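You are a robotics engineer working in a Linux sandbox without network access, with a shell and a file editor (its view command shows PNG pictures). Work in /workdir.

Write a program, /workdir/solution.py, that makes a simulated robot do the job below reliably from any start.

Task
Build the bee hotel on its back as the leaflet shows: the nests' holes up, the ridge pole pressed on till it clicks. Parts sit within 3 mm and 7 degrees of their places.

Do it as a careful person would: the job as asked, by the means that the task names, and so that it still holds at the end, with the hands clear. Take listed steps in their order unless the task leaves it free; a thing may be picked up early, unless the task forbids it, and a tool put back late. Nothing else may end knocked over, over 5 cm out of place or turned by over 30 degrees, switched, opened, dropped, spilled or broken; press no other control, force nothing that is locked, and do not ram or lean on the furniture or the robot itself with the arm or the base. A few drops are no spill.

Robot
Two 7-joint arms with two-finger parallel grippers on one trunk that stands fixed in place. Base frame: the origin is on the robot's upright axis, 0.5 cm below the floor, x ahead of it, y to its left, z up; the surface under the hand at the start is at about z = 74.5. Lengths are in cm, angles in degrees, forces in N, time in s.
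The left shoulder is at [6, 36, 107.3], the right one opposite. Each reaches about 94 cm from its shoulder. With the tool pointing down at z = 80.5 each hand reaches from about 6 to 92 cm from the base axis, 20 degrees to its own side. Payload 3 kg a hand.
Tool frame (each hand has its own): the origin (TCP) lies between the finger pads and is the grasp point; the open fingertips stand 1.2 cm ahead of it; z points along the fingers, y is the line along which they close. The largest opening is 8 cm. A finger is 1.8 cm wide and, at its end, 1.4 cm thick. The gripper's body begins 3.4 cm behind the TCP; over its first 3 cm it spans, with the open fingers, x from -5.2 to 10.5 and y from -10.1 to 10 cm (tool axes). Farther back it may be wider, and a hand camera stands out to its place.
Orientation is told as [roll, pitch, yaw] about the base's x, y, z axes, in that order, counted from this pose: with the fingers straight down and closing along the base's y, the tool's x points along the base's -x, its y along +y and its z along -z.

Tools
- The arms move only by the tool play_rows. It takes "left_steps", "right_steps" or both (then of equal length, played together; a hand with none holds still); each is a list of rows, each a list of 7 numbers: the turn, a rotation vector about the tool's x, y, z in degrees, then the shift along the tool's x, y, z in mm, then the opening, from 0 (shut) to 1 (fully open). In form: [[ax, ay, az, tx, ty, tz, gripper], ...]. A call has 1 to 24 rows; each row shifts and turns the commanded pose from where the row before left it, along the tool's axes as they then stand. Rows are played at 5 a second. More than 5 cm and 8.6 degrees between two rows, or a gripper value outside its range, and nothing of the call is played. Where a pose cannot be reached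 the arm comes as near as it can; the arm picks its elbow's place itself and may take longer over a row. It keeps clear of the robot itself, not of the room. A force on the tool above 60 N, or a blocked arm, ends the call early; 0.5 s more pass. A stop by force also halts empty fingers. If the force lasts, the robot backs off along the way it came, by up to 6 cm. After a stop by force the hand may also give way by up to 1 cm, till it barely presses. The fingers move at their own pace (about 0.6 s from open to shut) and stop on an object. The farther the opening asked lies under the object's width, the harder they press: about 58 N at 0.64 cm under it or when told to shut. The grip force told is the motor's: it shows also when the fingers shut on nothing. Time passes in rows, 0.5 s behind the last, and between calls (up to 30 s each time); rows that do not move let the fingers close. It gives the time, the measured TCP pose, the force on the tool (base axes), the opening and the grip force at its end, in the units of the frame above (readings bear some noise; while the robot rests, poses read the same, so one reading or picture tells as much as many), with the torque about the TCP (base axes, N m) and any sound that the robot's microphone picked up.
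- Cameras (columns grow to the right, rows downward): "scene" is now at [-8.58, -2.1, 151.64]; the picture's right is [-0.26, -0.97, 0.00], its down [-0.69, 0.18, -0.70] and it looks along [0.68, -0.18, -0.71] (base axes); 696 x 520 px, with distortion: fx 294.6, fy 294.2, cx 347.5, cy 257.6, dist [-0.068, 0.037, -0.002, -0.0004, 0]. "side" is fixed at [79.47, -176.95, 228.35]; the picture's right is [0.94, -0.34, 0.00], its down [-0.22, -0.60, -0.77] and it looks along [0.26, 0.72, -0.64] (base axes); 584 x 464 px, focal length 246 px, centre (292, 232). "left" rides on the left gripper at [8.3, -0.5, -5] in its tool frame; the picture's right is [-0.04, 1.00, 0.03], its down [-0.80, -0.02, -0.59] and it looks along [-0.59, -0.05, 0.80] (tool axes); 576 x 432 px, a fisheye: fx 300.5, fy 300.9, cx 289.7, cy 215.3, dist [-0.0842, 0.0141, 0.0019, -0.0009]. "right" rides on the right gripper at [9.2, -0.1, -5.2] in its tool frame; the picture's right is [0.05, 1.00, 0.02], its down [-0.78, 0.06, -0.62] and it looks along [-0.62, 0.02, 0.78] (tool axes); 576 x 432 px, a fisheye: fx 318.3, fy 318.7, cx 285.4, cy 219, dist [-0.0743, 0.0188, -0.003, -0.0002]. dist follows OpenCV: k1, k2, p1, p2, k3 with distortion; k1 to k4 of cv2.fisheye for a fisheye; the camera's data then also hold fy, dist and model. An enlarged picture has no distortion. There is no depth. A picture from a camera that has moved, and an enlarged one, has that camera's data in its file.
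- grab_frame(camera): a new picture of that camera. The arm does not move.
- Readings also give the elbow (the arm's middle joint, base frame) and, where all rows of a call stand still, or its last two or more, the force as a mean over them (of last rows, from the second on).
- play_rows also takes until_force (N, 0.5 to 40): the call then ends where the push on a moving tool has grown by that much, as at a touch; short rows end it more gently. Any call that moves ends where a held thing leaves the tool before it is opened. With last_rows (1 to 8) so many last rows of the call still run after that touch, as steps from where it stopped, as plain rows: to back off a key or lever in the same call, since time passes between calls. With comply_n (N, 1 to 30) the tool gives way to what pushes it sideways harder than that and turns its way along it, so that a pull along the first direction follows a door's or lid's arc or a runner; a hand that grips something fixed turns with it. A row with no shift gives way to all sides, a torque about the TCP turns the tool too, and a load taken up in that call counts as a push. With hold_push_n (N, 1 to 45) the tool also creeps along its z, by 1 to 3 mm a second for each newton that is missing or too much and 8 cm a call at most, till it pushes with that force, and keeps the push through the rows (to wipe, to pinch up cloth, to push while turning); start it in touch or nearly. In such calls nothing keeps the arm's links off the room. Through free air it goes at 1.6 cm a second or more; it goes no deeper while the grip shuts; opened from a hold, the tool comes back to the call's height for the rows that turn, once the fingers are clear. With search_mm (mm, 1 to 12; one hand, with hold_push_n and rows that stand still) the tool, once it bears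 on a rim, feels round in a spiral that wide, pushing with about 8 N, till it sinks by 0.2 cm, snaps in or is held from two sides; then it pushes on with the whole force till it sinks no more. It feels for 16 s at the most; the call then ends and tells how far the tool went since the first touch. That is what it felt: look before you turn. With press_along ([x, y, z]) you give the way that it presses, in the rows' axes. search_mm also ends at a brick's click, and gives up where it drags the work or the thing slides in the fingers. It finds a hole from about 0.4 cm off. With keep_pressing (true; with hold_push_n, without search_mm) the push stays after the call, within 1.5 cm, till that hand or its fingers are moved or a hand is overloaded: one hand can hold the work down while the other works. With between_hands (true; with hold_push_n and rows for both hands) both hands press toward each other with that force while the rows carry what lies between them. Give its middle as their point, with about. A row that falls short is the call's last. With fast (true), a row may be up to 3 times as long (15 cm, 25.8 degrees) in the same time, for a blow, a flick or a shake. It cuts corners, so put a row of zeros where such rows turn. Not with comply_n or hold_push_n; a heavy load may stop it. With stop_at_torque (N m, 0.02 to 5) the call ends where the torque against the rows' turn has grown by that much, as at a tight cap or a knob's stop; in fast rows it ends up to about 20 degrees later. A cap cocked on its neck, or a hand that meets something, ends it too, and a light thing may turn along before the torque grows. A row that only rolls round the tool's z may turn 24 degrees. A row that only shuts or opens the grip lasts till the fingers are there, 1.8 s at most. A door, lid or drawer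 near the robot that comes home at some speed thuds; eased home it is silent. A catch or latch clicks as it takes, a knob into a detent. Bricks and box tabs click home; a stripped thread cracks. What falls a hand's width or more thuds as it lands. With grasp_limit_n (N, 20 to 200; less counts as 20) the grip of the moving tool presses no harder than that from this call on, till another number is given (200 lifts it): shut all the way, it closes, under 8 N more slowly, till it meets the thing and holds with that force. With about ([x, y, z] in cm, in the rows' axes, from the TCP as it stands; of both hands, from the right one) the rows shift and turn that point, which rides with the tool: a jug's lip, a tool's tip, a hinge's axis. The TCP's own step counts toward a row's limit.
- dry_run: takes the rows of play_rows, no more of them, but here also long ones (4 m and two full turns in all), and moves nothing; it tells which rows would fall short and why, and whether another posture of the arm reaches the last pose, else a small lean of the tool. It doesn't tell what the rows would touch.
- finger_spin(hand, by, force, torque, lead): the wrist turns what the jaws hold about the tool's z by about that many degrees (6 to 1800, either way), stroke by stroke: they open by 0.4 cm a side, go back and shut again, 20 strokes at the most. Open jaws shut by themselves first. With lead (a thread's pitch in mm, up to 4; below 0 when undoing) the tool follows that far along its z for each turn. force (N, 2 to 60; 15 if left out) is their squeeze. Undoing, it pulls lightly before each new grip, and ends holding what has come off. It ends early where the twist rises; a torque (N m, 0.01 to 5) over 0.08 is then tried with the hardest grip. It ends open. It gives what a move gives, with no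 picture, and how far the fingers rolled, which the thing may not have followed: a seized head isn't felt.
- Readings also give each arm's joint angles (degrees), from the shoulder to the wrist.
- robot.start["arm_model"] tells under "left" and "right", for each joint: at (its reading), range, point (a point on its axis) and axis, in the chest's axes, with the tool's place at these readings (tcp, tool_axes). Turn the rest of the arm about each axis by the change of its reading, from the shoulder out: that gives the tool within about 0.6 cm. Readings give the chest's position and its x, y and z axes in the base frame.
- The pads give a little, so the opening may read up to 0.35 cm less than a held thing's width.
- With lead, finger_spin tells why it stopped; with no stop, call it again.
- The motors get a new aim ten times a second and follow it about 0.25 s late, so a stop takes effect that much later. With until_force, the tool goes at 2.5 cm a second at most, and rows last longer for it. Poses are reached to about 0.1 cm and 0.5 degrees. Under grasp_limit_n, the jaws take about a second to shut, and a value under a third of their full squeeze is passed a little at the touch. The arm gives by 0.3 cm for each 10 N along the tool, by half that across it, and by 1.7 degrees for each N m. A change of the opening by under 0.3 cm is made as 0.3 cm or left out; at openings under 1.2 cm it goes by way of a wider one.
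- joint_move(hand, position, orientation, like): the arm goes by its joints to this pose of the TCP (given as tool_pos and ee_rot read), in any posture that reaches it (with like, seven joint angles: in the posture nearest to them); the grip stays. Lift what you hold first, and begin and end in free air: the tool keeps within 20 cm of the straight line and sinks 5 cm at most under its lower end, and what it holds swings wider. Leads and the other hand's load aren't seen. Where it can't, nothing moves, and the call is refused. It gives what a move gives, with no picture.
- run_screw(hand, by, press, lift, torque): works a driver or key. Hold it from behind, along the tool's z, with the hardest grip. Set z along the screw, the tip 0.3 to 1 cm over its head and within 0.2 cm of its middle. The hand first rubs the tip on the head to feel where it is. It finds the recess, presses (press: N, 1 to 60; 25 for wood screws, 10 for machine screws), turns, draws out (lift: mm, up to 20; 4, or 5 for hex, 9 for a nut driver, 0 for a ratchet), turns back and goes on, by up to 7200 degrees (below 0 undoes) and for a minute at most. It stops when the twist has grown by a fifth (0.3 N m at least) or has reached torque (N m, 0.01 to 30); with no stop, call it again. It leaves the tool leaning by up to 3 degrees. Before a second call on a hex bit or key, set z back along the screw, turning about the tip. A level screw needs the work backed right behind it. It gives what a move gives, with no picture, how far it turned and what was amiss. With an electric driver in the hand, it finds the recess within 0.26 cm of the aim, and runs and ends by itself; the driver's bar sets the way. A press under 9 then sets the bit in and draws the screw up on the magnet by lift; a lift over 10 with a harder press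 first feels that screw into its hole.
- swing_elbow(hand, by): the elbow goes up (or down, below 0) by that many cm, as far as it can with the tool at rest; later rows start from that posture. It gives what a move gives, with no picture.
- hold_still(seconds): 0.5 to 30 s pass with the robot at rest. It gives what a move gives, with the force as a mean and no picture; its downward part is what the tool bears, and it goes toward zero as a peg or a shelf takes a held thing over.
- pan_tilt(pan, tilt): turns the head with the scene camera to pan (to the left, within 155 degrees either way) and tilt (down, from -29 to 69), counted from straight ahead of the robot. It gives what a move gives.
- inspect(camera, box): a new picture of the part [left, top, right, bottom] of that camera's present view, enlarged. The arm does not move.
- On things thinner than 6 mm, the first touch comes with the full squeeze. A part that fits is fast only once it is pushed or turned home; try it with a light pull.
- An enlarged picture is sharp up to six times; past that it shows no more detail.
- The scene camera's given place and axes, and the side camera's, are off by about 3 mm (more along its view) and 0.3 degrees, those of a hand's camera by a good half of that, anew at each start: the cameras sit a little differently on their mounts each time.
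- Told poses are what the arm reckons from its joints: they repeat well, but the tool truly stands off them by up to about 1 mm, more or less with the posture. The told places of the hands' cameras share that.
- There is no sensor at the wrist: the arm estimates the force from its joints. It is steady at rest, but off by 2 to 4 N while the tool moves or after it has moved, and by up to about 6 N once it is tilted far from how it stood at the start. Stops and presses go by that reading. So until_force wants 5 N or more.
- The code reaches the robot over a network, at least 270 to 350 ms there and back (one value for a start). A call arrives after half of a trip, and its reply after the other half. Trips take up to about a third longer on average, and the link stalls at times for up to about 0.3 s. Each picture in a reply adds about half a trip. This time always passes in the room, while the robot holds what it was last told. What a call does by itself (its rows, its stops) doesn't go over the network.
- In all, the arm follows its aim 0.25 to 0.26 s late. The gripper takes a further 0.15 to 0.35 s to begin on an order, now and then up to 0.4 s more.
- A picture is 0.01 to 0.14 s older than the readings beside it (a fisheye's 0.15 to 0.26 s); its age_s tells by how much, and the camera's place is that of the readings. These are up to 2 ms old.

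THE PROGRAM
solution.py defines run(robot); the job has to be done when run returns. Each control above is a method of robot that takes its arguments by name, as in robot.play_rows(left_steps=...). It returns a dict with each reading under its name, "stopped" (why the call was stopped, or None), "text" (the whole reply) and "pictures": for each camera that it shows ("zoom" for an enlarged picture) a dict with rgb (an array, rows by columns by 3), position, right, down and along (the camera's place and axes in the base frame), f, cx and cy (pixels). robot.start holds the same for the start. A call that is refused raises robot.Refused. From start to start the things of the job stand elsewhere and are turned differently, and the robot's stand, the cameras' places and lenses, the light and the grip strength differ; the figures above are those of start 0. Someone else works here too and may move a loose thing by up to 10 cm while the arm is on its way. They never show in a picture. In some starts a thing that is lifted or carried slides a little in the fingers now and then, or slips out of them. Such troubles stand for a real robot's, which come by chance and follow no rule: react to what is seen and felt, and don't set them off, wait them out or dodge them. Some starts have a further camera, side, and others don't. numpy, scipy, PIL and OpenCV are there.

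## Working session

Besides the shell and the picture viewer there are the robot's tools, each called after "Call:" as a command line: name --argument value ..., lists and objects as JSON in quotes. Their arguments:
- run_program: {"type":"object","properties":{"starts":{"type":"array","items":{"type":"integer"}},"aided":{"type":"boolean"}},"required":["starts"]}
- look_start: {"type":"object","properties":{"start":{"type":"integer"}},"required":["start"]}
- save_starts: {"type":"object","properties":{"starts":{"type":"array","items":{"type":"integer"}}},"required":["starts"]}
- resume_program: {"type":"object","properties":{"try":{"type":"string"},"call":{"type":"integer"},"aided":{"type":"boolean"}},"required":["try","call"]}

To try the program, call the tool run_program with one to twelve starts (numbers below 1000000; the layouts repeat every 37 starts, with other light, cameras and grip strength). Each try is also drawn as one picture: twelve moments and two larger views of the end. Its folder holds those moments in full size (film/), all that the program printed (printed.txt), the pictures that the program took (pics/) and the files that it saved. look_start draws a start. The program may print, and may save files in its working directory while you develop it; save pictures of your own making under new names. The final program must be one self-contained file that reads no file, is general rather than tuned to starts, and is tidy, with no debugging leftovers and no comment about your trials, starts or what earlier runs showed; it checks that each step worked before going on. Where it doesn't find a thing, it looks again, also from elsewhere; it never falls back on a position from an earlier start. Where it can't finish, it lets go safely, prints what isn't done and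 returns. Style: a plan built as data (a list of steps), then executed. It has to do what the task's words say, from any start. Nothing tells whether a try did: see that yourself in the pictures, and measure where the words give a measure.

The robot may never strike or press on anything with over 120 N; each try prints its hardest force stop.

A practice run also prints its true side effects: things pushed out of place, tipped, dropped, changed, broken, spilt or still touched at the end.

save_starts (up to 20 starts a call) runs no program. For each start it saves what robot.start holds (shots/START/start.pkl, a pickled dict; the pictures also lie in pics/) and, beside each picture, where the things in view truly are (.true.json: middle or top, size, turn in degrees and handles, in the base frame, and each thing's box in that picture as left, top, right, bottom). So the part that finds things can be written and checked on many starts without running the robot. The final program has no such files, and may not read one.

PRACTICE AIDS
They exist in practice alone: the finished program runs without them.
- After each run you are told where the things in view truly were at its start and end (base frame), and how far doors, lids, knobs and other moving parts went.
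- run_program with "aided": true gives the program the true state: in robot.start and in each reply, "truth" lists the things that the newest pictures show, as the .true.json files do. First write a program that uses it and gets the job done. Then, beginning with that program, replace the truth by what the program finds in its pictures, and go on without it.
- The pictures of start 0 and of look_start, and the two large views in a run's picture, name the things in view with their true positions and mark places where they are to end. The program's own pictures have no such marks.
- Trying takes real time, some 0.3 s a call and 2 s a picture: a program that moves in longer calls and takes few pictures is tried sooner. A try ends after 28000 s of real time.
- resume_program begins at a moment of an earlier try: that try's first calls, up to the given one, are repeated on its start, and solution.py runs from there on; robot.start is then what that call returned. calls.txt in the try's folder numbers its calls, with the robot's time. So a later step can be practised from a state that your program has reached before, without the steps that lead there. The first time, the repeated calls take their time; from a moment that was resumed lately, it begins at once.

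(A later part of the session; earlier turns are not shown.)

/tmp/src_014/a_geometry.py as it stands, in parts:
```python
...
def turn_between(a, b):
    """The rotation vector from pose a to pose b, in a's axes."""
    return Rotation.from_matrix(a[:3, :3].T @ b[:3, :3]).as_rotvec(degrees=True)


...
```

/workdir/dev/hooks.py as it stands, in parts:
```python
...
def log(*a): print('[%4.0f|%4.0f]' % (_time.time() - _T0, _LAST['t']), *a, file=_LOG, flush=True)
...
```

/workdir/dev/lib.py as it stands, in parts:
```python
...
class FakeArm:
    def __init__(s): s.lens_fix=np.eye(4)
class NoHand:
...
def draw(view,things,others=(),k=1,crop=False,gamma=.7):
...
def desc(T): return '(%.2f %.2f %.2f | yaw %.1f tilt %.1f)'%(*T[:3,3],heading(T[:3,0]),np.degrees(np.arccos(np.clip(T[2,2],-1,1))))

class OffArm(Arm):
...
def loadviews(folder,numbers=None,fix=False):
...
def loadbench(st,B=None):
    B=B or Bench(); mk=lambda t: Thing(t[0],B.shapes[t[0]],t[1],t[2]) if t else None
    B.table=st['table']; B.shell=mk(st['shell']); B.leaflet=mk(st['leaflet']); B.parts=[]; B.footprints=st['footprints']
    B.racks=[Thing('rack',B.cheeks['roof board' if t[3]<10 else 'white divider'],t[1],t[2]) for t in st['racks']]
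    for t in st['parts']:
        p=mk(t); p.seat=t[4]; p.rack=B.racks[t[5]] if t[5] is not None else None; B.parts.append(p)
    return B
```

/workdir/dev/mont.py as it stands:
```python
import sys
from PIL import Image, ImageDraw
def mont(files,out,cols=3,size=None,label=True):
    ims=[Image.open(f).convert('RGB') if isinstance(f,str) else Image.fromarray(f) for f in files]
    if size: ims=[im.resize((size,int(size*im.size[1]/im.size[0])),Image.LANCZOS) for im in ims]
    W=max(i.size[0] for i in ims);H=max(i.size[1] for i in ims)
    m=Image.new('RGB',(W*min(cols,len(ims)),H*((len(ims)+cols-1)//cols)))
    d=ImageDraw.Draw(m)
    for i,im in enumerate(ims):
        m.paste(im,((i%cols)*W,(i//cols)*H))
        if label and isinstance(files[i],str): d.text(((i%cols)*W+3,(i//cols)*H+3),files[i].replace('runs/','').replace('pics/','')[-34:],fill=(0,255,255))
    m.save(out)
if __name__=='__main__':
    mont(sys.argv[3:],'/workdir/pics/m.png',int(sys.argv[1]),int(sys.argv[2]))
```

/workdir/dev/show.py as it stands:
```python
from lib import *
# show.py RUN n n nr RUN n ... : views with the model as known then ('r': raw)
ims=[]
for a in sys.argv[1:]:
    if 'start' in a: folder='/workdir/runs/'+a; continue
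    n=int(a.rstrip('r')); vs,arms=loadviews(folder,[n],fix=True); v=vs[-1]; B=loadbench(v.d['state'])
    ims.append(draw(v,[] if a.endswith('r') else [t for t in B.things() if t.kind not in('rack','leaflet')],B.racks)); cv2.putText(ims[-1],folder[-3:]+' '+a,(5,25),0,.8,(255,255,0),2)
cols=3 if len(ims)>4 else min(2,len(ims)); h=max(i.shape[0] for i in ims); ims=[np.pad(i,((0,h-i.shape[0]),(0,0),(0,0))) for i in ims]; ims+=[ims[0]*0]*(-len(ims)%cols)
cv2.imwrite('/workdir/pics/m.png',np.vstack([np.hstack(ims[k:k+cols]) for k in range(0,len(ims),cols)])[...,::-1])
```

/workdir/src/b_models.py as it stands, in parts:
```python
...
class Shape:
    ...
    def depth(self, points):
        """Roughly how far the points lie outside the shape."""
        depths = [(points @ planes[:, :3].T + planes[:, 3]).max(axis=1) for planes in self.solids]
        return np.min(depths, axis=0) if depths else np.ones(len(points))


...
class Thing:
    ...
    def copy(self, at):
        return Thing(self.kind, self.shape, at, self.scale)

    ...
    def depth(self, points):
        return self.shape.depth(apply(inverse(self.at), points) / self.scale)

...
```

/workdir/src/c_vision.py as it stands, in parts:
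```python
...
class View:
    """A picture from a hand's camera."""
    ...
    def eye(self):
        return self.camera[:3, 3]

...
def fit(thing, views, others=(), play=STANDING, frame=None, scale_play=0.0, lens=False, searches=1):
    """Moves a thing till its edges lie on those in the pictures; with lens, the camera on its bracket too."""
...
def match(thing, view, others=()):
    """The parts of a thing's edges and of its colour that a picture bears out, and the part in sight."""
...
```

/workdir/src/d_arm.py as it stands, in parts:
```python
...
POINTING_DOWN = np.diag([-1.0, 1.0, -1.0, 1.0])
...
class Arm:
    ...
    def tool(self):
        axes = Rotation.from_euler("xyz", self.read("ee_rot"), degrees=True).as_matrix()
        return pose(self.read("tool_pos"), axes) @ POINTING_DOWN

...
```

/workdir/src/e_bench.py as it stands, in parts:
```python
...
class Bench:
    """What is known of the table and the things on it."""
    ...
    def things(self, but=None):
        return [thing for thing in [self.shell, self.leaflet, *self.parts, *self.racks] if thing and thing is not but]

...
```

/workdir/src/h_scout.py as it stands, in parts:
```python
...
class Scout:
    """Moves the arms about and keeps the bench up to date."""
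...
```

```bash
cd /workdir && grep -v settled runs/017_start153/log.txt | awk -F'[][|]' '$3>=880' | cut -c1-210 | head -90
```

```text
[1047| 880]     play r 0  (64.26 7.76 81.75|yaw 32.7 tilt 11.9) F [ 0.3 -0.1  1.1] open 4.59  
[1050| 882]   refit shell v118 [0.02 0.01 0.04] [ 0.   0.  -0.2] [0.7  1.   0.13] 156
[1050| 882]   refit drilled log v118 [-0.09  0.05 -0.04] [-0.1 -0.2 -0.5] [0.63 0.96 0.6 ] 118
[1050| 882]   proud -0.04
[1050| 882] STEP [13] gable block
[1051| 882]   hop [76.   40.24 76.11] ('seat', 'left', 'cost 3.7 short 1.75', 'pitch 0', '(0.00 10.23 1.40|yaw 0.0 tilt 0.0)')
[1059| 893]   refit gable block v119 [-0.06  0.08  0.08] [ 0.   0.  -0.4] [0.91 1.   1.  ] 187
[1062| 898]     play l 12 {'until_force': 8.0} (78.38 39.64 78.34|yaw -13.8 tilt 0.1) F [ 0.7 -0.2  1.1] open 4.85  
[1063| 900]     play l 0  (78.40 39.63 78.34|yaw -13.7 tilt 0.1) F [ 1.  -0.3  1.1] open 0.0 the held thing left the tool 
[1064| 902]     play l 0  (78.40 39.63 78.35|yaw -13.7 tilt 0.1) F [ 0.9 -0.4  1.1] open 4.77  
[1064| 902] !! build v119 Lost the fingers missed the gable block
[1064| 902] !!! RECOVER Lost the fingers missed the gable block
[1065| 903]     play l 0  (78.40 39.63 78.35|yaw -13.7 tilt 0.1) F [ 1.  -0.4  1.1] open 4.77  
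[1068| 907]     play r 0  (33.95 -57.84 113.27|yaw -0.0 tilt 0.1) F [-0.6 -0.6  1. ] open 4.59  
[1106| 945] survey done; missing {}
[1106| 945] STEP [13] gable block
[1106| 945]   hop [69.55 41.71 76.4 ] ('seat', 'left', 'cost 3.7 short 1.75', 'pitch 0', '(0.00 10.23 1.40|yaw 0.0 tilt 0.0)')
[1115| 959]   refit gable block v130 [ 0.03  0.12 -0.09] [-0.   0.  -0.4] [0.9 1.  1. ] 187
[1118| 963]     play l 12 {'until_force': 8.0} (72.14 41.95 78.42|yaw 5.0 tilt 0.0) F [0.1 0.3 2.7] open 4.77  
[1120| 965]     play l 0  (72.16 41.96 78.44|yaw 5.1 tilt 0.1) F [ 0.1 -0.1  0.4] open 0.0 the held thing left the tool 
[1121| 967]     play l 0  (72.16 41.96 78.44|yaw 5.1 tilt 0.1) F [ 0.1 -0.1  0.5] open 4.85  
[1121| 967] !! build v130 Lost the fingers missed the gable block
[1121| 967] !!! RECOVER Lost the fingers missed the gable block
[1122| 968]     play l 0  (72.16 41.96 78.44|yaw 5.1 tilt 0.1) F [ 0.2 -0.1  0.5] open 4.85  
[1124| 972]     play r 0  (33.76 -57.94 112.86|yaw -0.2 tilt 0.1) F [ 1.7 -1.   2.4] open 7.99  
[1165|1009] survey done; missing {}
[1165|1009] STEP [13] gable block
[1166|1009]   hop [62.83 41.06 76.41] ('seat', 'left', 'cost 5.0 short 1.75', 'pitch 0', '(0.00 10.23 1.40|yaw 0.0 tilt 0.0)')
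[1180|1029]   refit gable block v141 [ 0.35  0.05 -0.04] [ 0.  0. -0.] [0.77 1.   1.  ] 201
[1183|1034]     play l 12 {'until_force': 8.0} (65.36 42.46 78.59|yaw -147.7 tilt 0.2) F [1.  1.1 2.8] open 4.81  
[1185|1036]     play l 0  (65.36 42.46 78.60|yaw -147.7 tilt 0.2) F [0.3 0.7 0.6] open 0.0 the held thing left the tool 
[1186|1037]     play l 0  (65.37 42.46 78.61|yaw -147.7 tilt 0.2) F [0.3 0.8 0.6] open 4.88  {'heard': 'thud, thud, thud'}
[1186|1037] !! build v141 Lost the fingers missed the gable block
[1186|1037] !!! RECOVER Lost the fingers missed the gable block
[1188|1038]     play l 0  (65.37 42.46 78.61|yaw -147.7 tilt 0.2) F [0.3 0.7 0.6] open 4.88  
[1192|1043]     play r 0  (34.04 -58.01 113.16|yaw -0.0 tilt 0.4) F [-0.6 -0.9  0.4] open 7.99  
[1339|1188] survey done; missing {'ridge pole': 1}
[1339|1188] STEP [13] gable block
[1341|1188]   hop [57.88 37.44 76.41] ('table', 'left', 'cost 12.6 short 0.00', 'pitch 33', '(52.00 -18.00 74.22|yaw 180.0 tilt 0.0)')
[1352|1203] !! refit v172 Lost the gable block is not where it should be
[1352|1203] !!! RECOVER Lost the gable block is not where it should be
[1353|1206]     play l 0  (59.63 39.33 83.28|yaw 50.0 tilt 32.9) F [-0.6  0.5  4.8] open 4.88  
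[1355|1210]     play r 0  (33.93 -58.00 112.86|yaw -0.1 tilt 0.3) F [ 0.4 -0.6  0.5] open 7.99  
[1493|1351] survey done; missing {'ridge pole': 1}
[1493|1351] STEP [13] gable block
[1494|1351]   hop [58.05 37.41 76.4 ] ('table', 'left', 'cost 12.3 short 0.00', 'pitch 33', '(52.00 -18.00 74.22|yaw 180.0 tilt 0.0)')
[1505|1366] !! refit v203 Lost the gable block is not where it should be
[1505|1366] !!! RECOVER Lost the gable block is not where it should be
[1507|1369]     play l 0  (59.75 39.21 83.23|yaw 49.9 tilt 33.1) F [-1.6 -0.1  3.1] open 4.88  
[1510|1373]     play r 0  (34.06 -57.97 113.01|yaw -0.1 tilt 0.0) F [ 0.7 -0.3  1.1] open 7.99  
[1645|1516] survey done; missing {'ridge pole': 1}
[1645|1516] STEP [13] gable block
[1646|1516]   hop [57.91 37.54 76.41] ('table', 'left', 'cost 12.3 short 0.00', 'pitch 33', '(52.00 -18.00 74.22|yaw 180.0 tilt 0.0)')
[1656|1530] !! refit v234 Lost the gable block is not where it should be
[1656|1530] !!! RECOVER Lost the gable block is not where it should be
[1658|1533]     play l 0  (59.58 39.42 83.20|yaw 49.9 tilt 32.9) F [-0.4 -0.8  1.1] open 4.88  
[1660|1537]     play r 0  (34.03 -58.04 112.92|yaw -0.2 tilt 0.1) F [ 0.5 -1.1  1. ] open 7.99  
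[1788|1676] survey done; missing {'ridge pole': 1}
[1788|1676] STEP [13] gable block
[1790|1676]   hop [58.05 37.39 76.4 ] ('table', 'left', 'cost 12.4 short 0.00', 'pitch 33', '(52.00 -18.00 74.22|yaw 180.0 tilt 0.0)')
[1801|1692] !! refit v265 Lost the gable block is not where it should be
[1801|1692] !!! RECOVER Lost the gable block is not where it should be
[1802|1695]     play l 0  (59.79 39.28 83.16|yaw 49.8 tilt 32.9) F [-0.6 -3.   1.9] open 4.88  
[1805|1699]     play r 0  (34.15 -57.97 113.07|yaw 0.0 tilt 0.1) F [-0.2  0.9  0.8] open 7.99  
[1935|1840] survey done; missing {'ridge pole': 1}
[1935|1840] STEP [13] gable block
[1937|1840]   hop [58.05 37.37 76.39] ('table', 'left', 'cost 12.4 short 0.00', 'pitch 33', '(52.00 -18.00 74.22|yaw 180.0 tilt 0.0)')
[1947|1855] !! refit v296 Lost the gable block is not where it should be
[1950|1861] END
```

```bash
cd /workdir && grep -h "gauge" runs/017_start*/log.txt | cut -c1-160; ls shots | tr '\n' ' '
```

```text
[ 109|  86] gauge right (68.08 -27.36 74.52|yaw 99.6 tilt 0.1) 1.0079 [-0.04 -0.08 -0.02] [ 0.1 -0.1  0.2]
[ 264| 139] gauge left (68.08 -27.31 74.49|yaw 99.7 tilt 0.1) 1.0056 [ 0.05 -0.01 -0.01] [-0.1  0.2  0. ]
[ 104|  86] gauge left (69.86 2.09 73.28|yaw 172.9 tilt 0.0) 0.9974 [ 0.16  0.19 -0.23] [0.1 0.  0. ]
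[ 378| 205] gauge right (61.84 2.06 73.30|yaw 172.4 tilt 0.0) 0.9969 [ 0.04  0.   -0.14] [-0.1 -0.1  0.4]
[ 100|  82] gauge right (78.04 -5.63 74.48|yaw 179.7 tilt 0.0) 1.0504 [ 0.2  -0.3  -0.05] [ 0.  -0.2  0. ]
[ 427| 281] gauge left (64.00 -5.59 74.36|yaw 104.4 tilt 0.0) 1.0488 [ 0.26 -0.17  0.22] [-0.2 -0.3  0.2]
[ 111|  88] gauge left (64.50 4.13 73.93|yaw -101.7 tilt 0.1) 0.9869 [ 0.11  0.14 -0.09] [-0.1 -0.   0.1]
[ 323| 183] gauge right (58.63 4.19 74.22|yaw -102.3 tilt 0.0) 0.9823 [-0.09  0.15 -0.23] [ 0.1 -0.2  0.1]
[ 102|  86] gauge right (64.57 -11.84 73.27|yaw -92.4 tilt 0.1) 0.995 [-0.1  -0.19 -0.1 ] [ 0.  -0.1 -0. ]
[ 333| 179] gauge left (58.58 -9.95 73.19|yaw -62.8 tilt 0.0) 0.9928 [0.12 0.07 0.  ] [ 0.1 -0.1  0.3]
[ 101|  85] gauge right (71.18 -17.46 74.48|yaw -7.5 tilt 0.0) 1.0138 [0.21 0.04 0.01] [-0.1  0.2  0.2]
[ 405| 221] gauge left (61.20 -11.64 74.39|yaw -7.6 tilt 0.0) 1.0156 [ 0.38  0.21 -0.03] [ 0.2 -0.6  0.2]
0 1 10 11 12 13 14 15 16 17 18 19 2 20 21 22 23 24 25 26 27 28 29 3 30 31 32 33 34 35 36 37 38 39 4 5 6 7 8 9 
```

Call:
save_starts --starts '[148,150,151,153,155,158]'

```text
shots/148: start.pkl, pics/000_scene.true.json, pics/000_right.true.json, pics/000_left.true.json, pics/000_side.true.json
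shots/150: start.pkl, pics/000_scene.true.json, pics/000_right.true.json, pics/000_left.true.json, pics/000_side.true.json
shots/151: start.pkl, pics/000_scene.true.json, pics/000_right.true.json, pics/000_left.true.json, pics/000_side.true.json
shots/153: start.pkl, pics/000_scene.true.json, pics/000_right.true.json, pics/000_left.true.json, pics/000_side.true.json
shots/155: start.pkl, pics/000_scene.true.json, pics/000_right.true.json, pics/000_left.true.json, pics/000_side.true.json
shots/158: start.pkl, pics/000_scene.true.json, pics/000_right.true.json, pics/000_left.true.json, pics/000_side.true.json
```

```bash
cd /workdir && python - <<'E'
import json,glob
for s in (148,150,151,153,155,158):
    seen={}
    for f in glob.glob(f'shots/{s}/pics/*.true.json'):
        for t in json.load(open(f))['things']: seen[(t['name'],tuple(t['centre']))]=t
    for t in seen.values():
        if 'shell' in t['name'] or 'gable' in t['name'] or 'nest block' in t['name'] or 'white' in t['name']: print(s,{k:v for k,v in t.items() if k not in('box',)})
E
```

```text
148 {'name': 'bee hotel shell', 'centre': [64.6, -27.9, 77.4], 'size': [21.9, 23.4, 5.8], 'yaw': 100.0, 'tilt': 0, 'foot_top_z': [74.5, 80.3]}
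148 {'name': 'slotted nest block', 'centre': [46.7, -46.2, 77.7], 'size': [4.0, 4.0, 6.4], 'yaw': -14.0, 'tilt': 0, 'foot_top_z': [74.5, 81.0]}
148 {'name': 'gable block', 'centre': [80.1, 11.7, 76.7], 'size': [14.5, 4.1, 4.4], 'yaw': 29.0, 'tilt': 0, 'foot_top_z': [74.5, 78.9]}
150 {'name': 'bee hotel shell', 'centre': [69.4, -1.3, 76.2], 'size': [21.7, 23.1, 5.8], 'yaw': 173.0, 'tilt': 0, 'foot_top_z': [73.4, 79.1]}
150 {'name': 'slotted nest block', 'centre': [52.4, -35.2, 76.5], 'size': [4.0, 4.0, 6.4], 'yaw': 13.0, 'tilt': 0, 'foot_top_z': [73.4, 79.7]}
150 {'name': 'gable block', 'centre': [87.1, 30.8, 75.6], 'size': [14.3, 4.1, 4.4], 'yaw': -64.0, 'tilt': 0, 'foot_top_z': [73.4, 77.7]}
151 {'name': 'bee hotel shell', 'centre': [78.1, -9.4, 77.6], 'size': [22.9, 24.3, 6.1], 'yaw': 180.0, 'tilt': 0, 'foot_top_z': [74.5, 80.6]}
151 {'name': 'slotted nest block', 'centre': [66.0, -39.6, 77.9], 'size': [4.2, 4.2, 6.7], 'yaw': -42.0, 'tilt': 0, 'foot_top_z': [74.5, 81.2]}
151 {'name': 'gable block', 'centre': [78.4, 34.3, 76.8], 'size': [15.1, 4.3, 4.6], 'yaw': 108.0, 'tilt': 0, 'foot_top_z': [74.5, 79.1]}
153 {'name': 'bee hotel shell', 'centre': [67.9, 3.4, 76.9], 'size': [21.5, 22.9, 5.7], 'yaw': -101.0, 'tilt': 0, 'foot_top_z': [74.0, 79.7]}
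153 {'name': 'slotted nest block', 'centre': [59.0, -23.0, 77.2], 'size': [3.9, 3.9, 6.3], 'yaw': 64.0, 'tilt': 0, 'foot_top_z': [74.0, 80.3]}
153 {'name': 'gable block', 'centre': [76.1, 40.2, 76.2], 'size': [14.2, 4.0, 4.3], 'yaw': -8.0, 'tilt': 0, 'foot_top_z': [74.0, 78.3]}
155 {'name': 'bee hotel shell', 'centre': [68.1, -12.1, 76.1], 'size': [21.7, 23.1, 5.8], 'yaw': -92.0, 'tilt': 0, 'foot_top_z': [73.2, 79.0]}
155 {'name': 'slotted nest block', 'centre': [55.5, -36.0, 76.4], 'size': [4.0, 4.0, 6.4], 'yaw': -10.0, 'tilt': 0, 'foot_top_z': [73.2, 79.6]}
155 {'name': 'gable block', 'centre': [79.7, 11.7, 75.4], 'size': [14.3, 4.1, 4.4], 'yaw': 74.0, 'tilt': 0, 'foot_top_z': [73.2, 77.6]}
158 {'name': 'bee hotel shell', 'centre': [71.7, -14.1, 77.4], 'size': [22.1, 23.5, 5.9], 'yaw': -8.0, 'tilt': 0, 'foot_top_z': [74.4, 80.3]}
158 {'name': 'slotted nest block', 'centre': [48.9, -8.6, 77.7], 'size': [4.1, 4.1, 6.5], 'yaw': 174.0, 'tilt': 0, 'foot_top_z': [74.4, 80.9]}
158 {'name': 'gable block', 'centre': [90.8, 17.5, 76.7], 'size': [14.6, 4.1, 4.5], 'yaw': 47.0, 'tilt': 0, 'foot_top_z': [74.5, 78.9]}
```

```bash
cd /workdir/dev && grep -n "v2[0-9]\|v3[0-6]\|gauge\|drag" ../runs/017_start153/log.txt | cut -c1-150 | head -12; cat > t20.py <<'E'
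from lib import *
f='/workdir/runs/017_start153'
vs,arms=loadviews(f,range(26,37),fix=True)
B=loadbench(vs[-1].d['state'])
for v in vs: print(v.number,v.arm.side,desc(v.tool@POINTING_DOWN))
G=[v for v in vs if v.arm.side=='right' and v.opening>7.5]
B=loadbench([v for v in vs if v.number==G[-1].number+1][0].d['state'])
print(desc(B.shell.at),[ (v.number,np.round(match(B.shell,v,B.things(but=B.shell)),2)) for v in G])
ims=[cv2.resize(draw(v,[B.shell],B.things(but=B.shell),k=2,crop=True),(620,620)) for v in G]
ims+=[ims[0]*0]*(-len(ims)%3)
cv2.imwrite('/workdir/pics/m.png',np.vstack([np.hstack(ims[k:k+3]) for k in range(0,len(ims),3)])[...,::-1])
E
python t20.py
```

```text
1:[ 111|  88] gauge left (64.50 4.13 73.93|yaw -101.7 tilt 0.1) 0.9869 [ 0.11  0.14 -0.09] [-0.1 -0.   0.1]
3:[ 239|  88] drag ('(64.50 4.13 73.93|yaw -101.7 tilt 0.1)', '(58.50 4.13 73.93|yaw -101.7 tilt 0.1)', 'left', [])
4:[ 264| 128]   refit shell v24 [ 0.03 -0.    0.06] [0.  0.  0.1] [0.83 0.93 0.96] 323
11:[ 282| 143]   refit shell v25 [0.05 0.05 0.04] [ 0.   0.  -0.1] [0.69 0.92 1.  ] 373
12:[ 323| 183] gauge right (58.63 4.19 74.22|yaw -102.3 tilt 0.0) 0.9823 [-0.09  0.15 -0.23] [ 0.1 -0.2  0.1]
15:[ 334| 198]   refit white divider v34 [ 0.01 -0.03  0.16] [-0.2 -1.1 -0.3] [0.89 0.99 1.  ] 122
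20:[ 347| 209]   refit white divider v35 [-0.05  0.02 -0.03] [ 0. -0.  0.] [0.84 0.89 0.66] 76
21:[ 347| 209]   refit shell v35 [ 0.01  0.03 -0.15] [ 0.  -0.   0.1] [0.78 0.88 0.91] 449
23:[ 353| 213]   refit white divider v36 [-0.    0.01 -0.01] [0.  0.1 0.1] [0.87 0.92 0.66] 76
24:[ 353| 213]   refit shell v36 [-0.01  0.   -0.18] [ 0.  -0.   0.1] [0.8  0.83 0.85] 406
344:[1505|1366] !! refit v203 Lost the gable block is not where it should be
351:[1656|1530] !! refit v234 Lost the gable block is not where it should be
26 right (54.64 -1.11 105.04 | yaw 36.0 tilt 6.1)
27 right (58.13 1.40 90.78 | yaw 36.1 tilt 23.8)
28 right (56.93 3.88 91.41 | yaw -8.5 tilt 22.5)
29 right (60.52 3.12 92.93 | yaw -53.9 tilt 0.4)
30 right (60.41 0.07 91.51 | yaw 80.8 tilt 22.2)
31 right (62.44 2.71 92.74 | yaw 136.3 tilt 11.8)
32 right (59.48 3.62 92.02 | yaw -144.0 tilt 0.3)
33 right (56.72 1.58 101.89 | yaw -144.0 tilt 19.6)
34 left (59.58 22.58 84.02 | yaw -86.6 tilt 12.3)
35 left (60.97 3.67 88.44 | yaw -102.2 tilt 11.9)
36 left (60.85 3.81 84.62 | yaw -102.2 tilt 11.9)
(58.63 4.19 74.22 | yaw -102.3 tilt 0.0) [(26, array([0.18, 0.96, 1.  ])), (27, array([0.19, 0.87, 0.85])), (28, array([0.33, 0.89, 0.88])), (29, array([0.17, 0.83, 1.  ])), (30, array([0.33, 0.95, 0.99])), (31, array([0.17, 0.83, 0.96])), (32, array([0.32, 0.97, 1.  ])), (33, array([0.19, 0.89, 1.  ]))]
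```

View /workdir/pics/m.png

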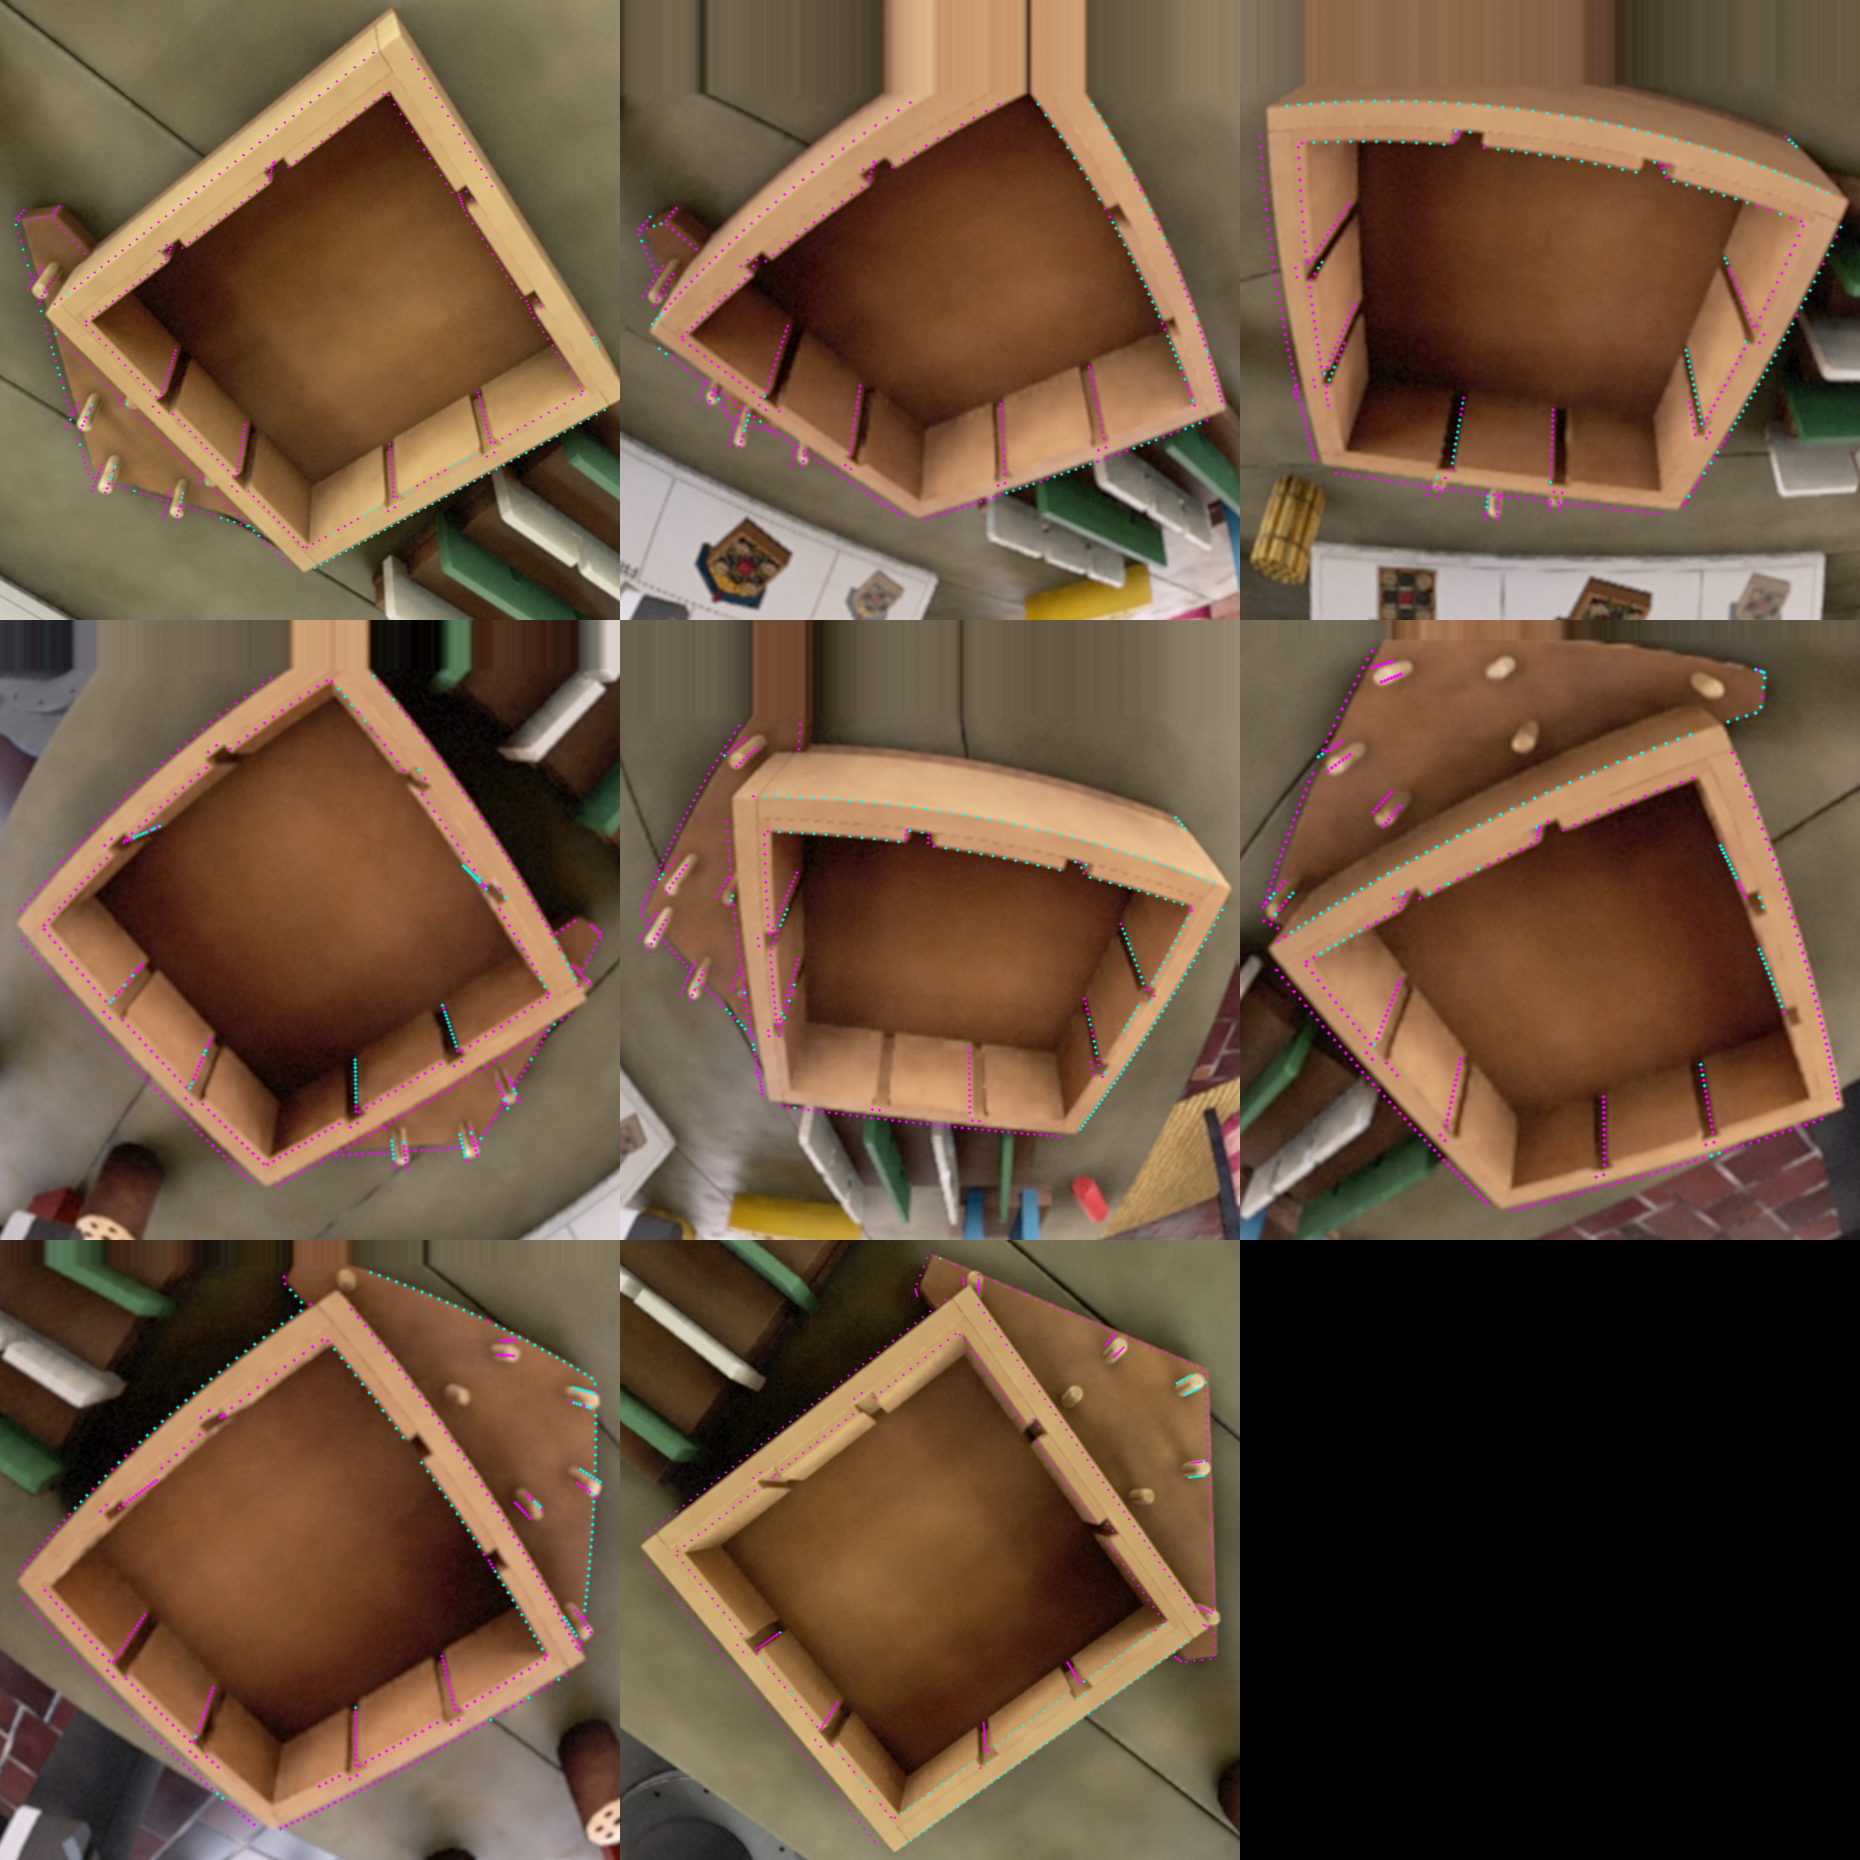

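```bash
cd /workdir/dev && ls ../runs | tr '\n' ' '; cat > t20.py <<'E'
from lib import *
import re
def gviews(f):
    vs,arms=loadviews(f,range(0,48))
    out={}
    for side in arms:
        mine=[v for v in vs if v.arm.side==side and v.d['state'] and v.d['state']['shell'] and np.allclose(v.d['lens_fix'],np.eye(4)) and v.opening>7.5]
        out[side]=mine
    return out,arms
for r in sys.argv[1:]:
    G,arms=gviews('/workdir/runs/'+r)
    for side,views in G.items():
        if len(views)<2: continue
        B=loadbench(views[-1].d['state']); shell=B.shell; trial=shell.copy(shell.at); o=B.things(but=shell); arm=arms[side]; arm.lens_fix=np.eye(4)
        def rep(tag): print(r,side,tag,desc(trial.at),round(trial.scale,4),arm.lens_fix[:3,3],turn_between(np.eye(4),arm.lens_fix),np.array([match(trial,v,o).edges for v in views]))
        for some in (views[:1], views[:2], views):
            fit(trial, some, o, (0.4, 0.4, 0.5, 0.03, 0.03, 1.0), scale_play=0.015, lens=len(some) > 1, searches=2)
        rep('now ')
        for _ in range(3): fit(trial, views, o, (0.4, 0.4, 0.5, 0.03, 0.03, 1.0), scale_play=0.015, lens=True, searches=0)
        rep('more')
E
python t20.py 017_start153 017_start148 017_start151 017_start158
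```

```text
003_start0 004_start0 005_start0 006_start37 006_start38 006_start39 006_start40 006_start41 006_start42 007_start0 008_start0 009_start0 009_start20 010_start75 010_start76 010_start77 011_start76 012_start106 012_start78 012_start88 013_start78 013_start88 014_start115 014_start131 014_start133 015_start115 016_start115 017_start148 017_start150 017_start151 017_start153 017_start155 017_start158 L 017_start153 left now  (64.50 4.13 73.93 | yaw -101.7 tilt 0.1) 0.9869 [ 0.11  0.14 -0.09] [-0.15 -0.02  0.07] [0.78 0.83 0.75 0.72 0.69 0.71 0.78 0.85]
017_start153 left more (64.50 4.14 73.93 | yaw -101.7 tilt 0.1) 0.9871 [ 0.11  0.14 -0.09] [-0.15 -0.03  0.09] [0.79 0.83 0.75 0.73 0.69 0.71 0.79 0.84]
017_start153 right now  (58.63 4.19 74.22 | yaw -102.3 tilt 0.0) 0.9823 [-0.09  0.15 -0.23] [ 0.05 -0.18  0.06] [0.77 0.76 0.64 0.63 0.78 0.74 0.73 0.87]
017_start153 right more (58.63 4.19 74.22 | yaw -102.3 tilt 0.0) 0.9825 [-0.09  0.16 -0.24] [ 0.05 -0.19  0.06] [0.78 0.76 0.65 0.63 0.8  0.73 0.73 0.86]
017_start148 left now  (68.08 -27.31 74.49 | yaw 99.7 tilt 0.1) 1.0056 [ 0.05 -0.01 -0.01] [-0.06  0.15  0.02] [0.78 0.84]
017_start148 left more (68.08 -27.31 74.49 | yaw 99.7 tilt 0.1) 1.0057 [ 0.05 -0.01 -0.01] [-0.06  0.15  0.03] [0.79 0.84]
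017_start148 right now  (68.08 -27.36 74.52 | yaw 99.6 tilt 0.1) 1.0079 [-0.04 -0.08 -0.02] [ 0.06 -0.11  0.19] [0.88 0.8  0.76 0.76 0.79 0.87 0.76 0.81 0.79]
017_start148 right more (68.09 -27.37 74.52 | yaw 99.6 tilt 0.1) 1.0079 [-0.04 -0.08 -0.02] [ 0.06 -0.11  0.18] [0.88 0.8  0.76 0.74 0.79 0.88 0.77 0.8  0.79]
017_start151 left now  (64.00 -5.59 74.36 | yaw 104.4 tilt 0.0) 1.0488 [ 0.26 -0.17  0.22] [-0.21 -0.3   0.17] [0.81 0.8  0.85 0.88 0.75 0.84 0.75 0.83]
017_start151 left more (64.00 -5.59 74.35 | yaw 104.4 tilt 0.1) 1.0489 [ 0.26 -0.17  0.22] [-0.21 -0.3   0.18] [0.81 0.8  0.84 0.88 0.75 0.82 0.77 0.83]
017_start151 right now  (78.04 -5.63 74.48 | yaw 179.7 tilt 0.0) 1.0504 [ 0.2  -0.3  -0.05] [ 0.03 -0.18  0.03] [0.76 0.68 0.71 0.73 0.76 0.77 0.69 0.75]
017_start151 right more (78.04 -5.63 74.48 | yaw 179.7 tilt 0.1) 1.0507 [ 0.19 -0.3  -0.06] [ 0.03 -0.18  0.04] [0.77 0.69 0.71 0.72 0.76 0.77 0.7  0.75]
017_start158 left now  (61.20 -11.64 74.39 | yaw -7.6 tilt 0.0) 1.0156 [ 0.38  0.21 -0.03] [ 0.2  -0.58  0.16] [0.84 0.84 0.85 0.76 0.91 0.86 0.82 0.85]
017_start158 left more (61.19 -11.64 74.39 | yaw -7.6 tilt 0.1) 1.0154 [ 0.38  0.22 -0.02] [ 0.2  -0.58  0.15] [0.85 0.84 0.85 0.75 0.9  0.87 0.82 0.85]
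017_start158 right now  (71.18 -17.46 74.48 | yaw -7.5 tilt 0.0) 1.0138 [0.21 0.04 0.01] [-0.13  0.18  0.2 ] [0.78 0.66 0.62 0.77 0.8  0.76 0.67 0.84]
017_start158 right more (71.18 -17.47 74.47 | yaw -7.5 tilt 0.1) 1.014 [0.21 0.04 0.01] [-0.13  0.18  0.2 ] [0.78 0.66 0.62 0.76 0.82 0.76 0.68 0.84]
```

```bash
cd /workdir/dev && cat > t21.py <<'E'
from lib import *
f='/workdir/runs/017_start153'
vs,arms=loadviews(f,[67,68,79,90,92,94],fix=True)
for v in vs:
    B=loadbench(v.d['state']); print(v.number,v.arm.side,desc(v.tool@POINTING_DOWN),v.picture['position'],v.mount[:3,3],v.d['lens_fix'][:3,3],desc(B.shell.at),B.shell.scale,v.d['joints'])
E
python t21.py; python show.py 017_start153 68r 79r 90r 90
```

```text
67 right (57.72 -0.54 86.19 | yaw 47.4 tilt 0.4) [51.39 -6.67 91.18] [ 8.77  0.48 -5.04] [-0.09  0.15 -0.23] (58.76 4.06 74.26 | yaw -102.2 tilt 0.0) 0.9822639809438721 [-15.5  47.4  56.  107.2 -49.7  53.4  17. ]
68 right (57.74 -0.57 86.56 | yaw 47.9 tilt 0.6) [51.46 -6.78 91.45] [ 8.77  0.48 -4.98] [-0.09  0.15 -0.23] (58.78 4.08 74.29 | yaw -102.2 tilt 0.0) 0.9822639809438721 [-16.3  47.5  56.9 107.3 -50.1  53.6  16.7]
79 right (57.72 -0.49 86.63 | yaw 47.7 tilt 0.4) [51.43 -6.65 91.58] [ 8.75  0.49 -5.01] [-0.09  0.15 -0.23] (58.60 4.18 74.19 | yaw -101.9 tilt 0.0) 0.9822639809438721 [-13.8  45.   53.7 107.5 -46.4  52.   15. ]
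90 right (57.70 -0.64 86.52 | yaw 47.9 tilt 0.5) [51.43 -6.84 91.48] [ 8.76  0.49 -5.04] [-0.09  0.15 -0.23] (58.57 4.15 74.19 | yaw -101.9 tilt 0.0) 0.9822639809438721 [-104.8  -38.8  135.8  108.7   36.6   47.1  -36.5]
92 right (63.18 2.96 89.16 | yaw 152.8 tilt 12.1) [71.51 -1.88 92.23] [ 8.76  0.51 -5.02] [-0.09  0.15 -0.23] (58.59 3.99 73.88 | yaw -102.3 tilt 0.0) 0.9822639809438721 [-118.7  -48.1  140.1   83.5   41.7   70.  -142.1]
94 right (62.99 2.99 86.79 | yaw 151.8 tilt 11.4) [71.24 -1.95 90.  ] [ 8.78  0.48 -5.04] [-0.09  0.15 -0.23] (58.47 3.97 73.91 | yaw -102.2 tilt 0.0) 0.9822639809438721 [-117.5  -50.4  139.3   84.3   43.8   67.8 -142.1]
```

View /workdir/pics/m.png

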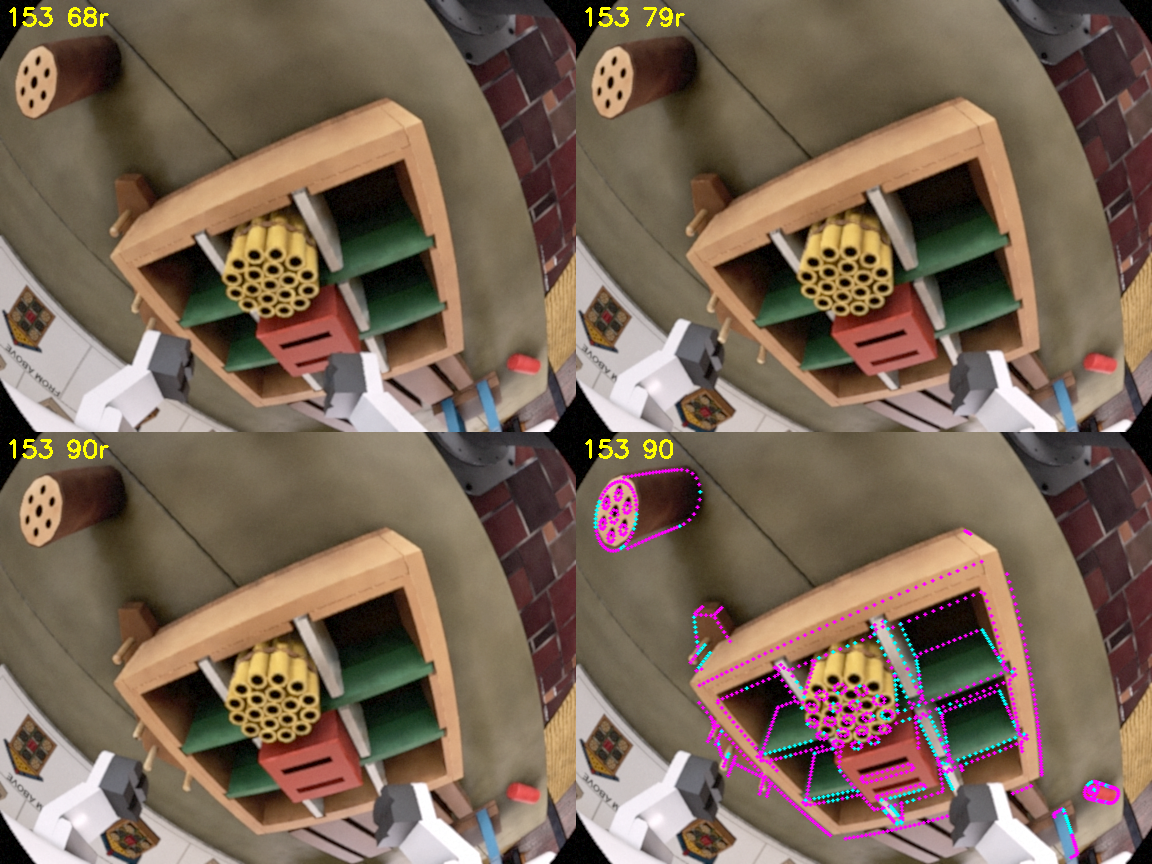

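```bash
cd /workdir/dev && rm -rf /tmp/src_017 && cp -r ../src /tmp/src_017 && cat > cases.py <<'E'
# collects every refit of the logged tries: (run, view, kind, situation)
from lib import *
import re
def cases(runs):
    out=[]
    for r in runs:
        f='/workdir/runs/'+r
        for l in open(f+'/log.txt'):
            m=re.search(r'  refit ([a-z ]+) v(\d+) ',l)
            if m: out.append((r,int(m[2]),m[1]))
    return out
_B=Bench()
def load(r,n,kind):
    fs=glob.glob(f'/workdir/runs/{r}/v{n:03d}.pkl'); d=pickle.load(open(fs[0],'rb')); d['picture']['rgb']=cv2.imdecode(d['picture']['rgb'],1)
    a=OffArm(d['side']); a.lens_fix=d['lens_fix']; v=View(d['picture'],a,d['tool'],d['opening']); v.d=d; v.number=n
    B=loadbench(d['state'],copy.copy(_B)); S=Scout.__new__(Scout); S.bench=B; S.arms=[a]
    t=B.shell if kind=='shell' else min((p for p in B.parts if p.kind==kind),key=lambda p: np.linalg.norm(p.skin-v.tool[:3,3],axis=1).min())
    held=t.depth(v.tool[None,:3,3]+.5*v.tool[:3,2])[0]<0.2 or np.linalg.norm(t.skin-v.tool[:3,3],axis=1).min()<1.
    sit='shell' if kind=='shell' else 'seat' if t.seat is not None else 'held' if held else 'table'
    return S,v,t,sit
RUNS=['014_start115','014_start131','014_start133']+[os.path.basename(p) for p in sorted(glob.glob('/workdir/runs/01[7-9]*')+glob.glob('/workdir/runs/0[2-9]*'))]
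if __name__=='__main__':
    al=[(*c,load(*c)[3]) for c in cases(RUNS)]
    pickle.dump(al,open('cases.pkl','wb'))
    import collections; print(collections.Counter((k,s) for r,n,k,s in al))
E
python cases.py
cat > t22.py <<'E'
from cases import *
al=pickle.load(open('cases.pkl','rb'))
sel=[c for c in al if c[3]=='held' and 'divider' in c[2]][::4][:18]
ims=[]
for r,n,k,s in sel:
    S,v,t,_=load(r,n,k); im=draw(v,[t],[],k=2)[:,420:800].copy(); cv2.putText(im,r[-3:]+' %d'%n,(5,25),0,.8,(255,255,0),2); ims.append(cv2.resize(im,None,fx=.75,fy=.75))
ims+=[ims[0]*0]*(-len(ims)%6)
cv2.imwrite('/workdir/pics/m.png',np.vstack([np.hstack(ims[k:k+6]) for k in range(0,len(ims),6)])[...,::-1])
E
python t22.py
```

```text
Counter({('shell', 'shell'): 340, ('cane bundle', 'held'): 60, ('drilled log', 'held'): 56, ('white divider', 'held'): 44, ('cane bundle', 'table'): 34, ('drilled log', 'table'): 34, ('green divider', 'held'): 33, ('cane bundle', 'seat'): 28, ('drilled log', 'seat'): 27, ('white divider', 'table'): 17, ('white divider', 'seat'): 17, ('gable block', 'held'): 17, ('nest block', 'held'): 15, ('green divider', 'table'): 14, ('green divider', 'seat'): 14, ('roof board', 'held'): 14, ('ridge pole', 'table'): 13, ('gable block', 'table'): 12, ('ridge pole', 'held'): 12, ('nest block', 'table'): 8, ('nest block', 'seat'): 7, ('roof board', 'table'): 6, ('roof board', 'seat'): 6, ('gable block', 'seat'): 3, ('ridge pole', 'seat'): 2})
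```

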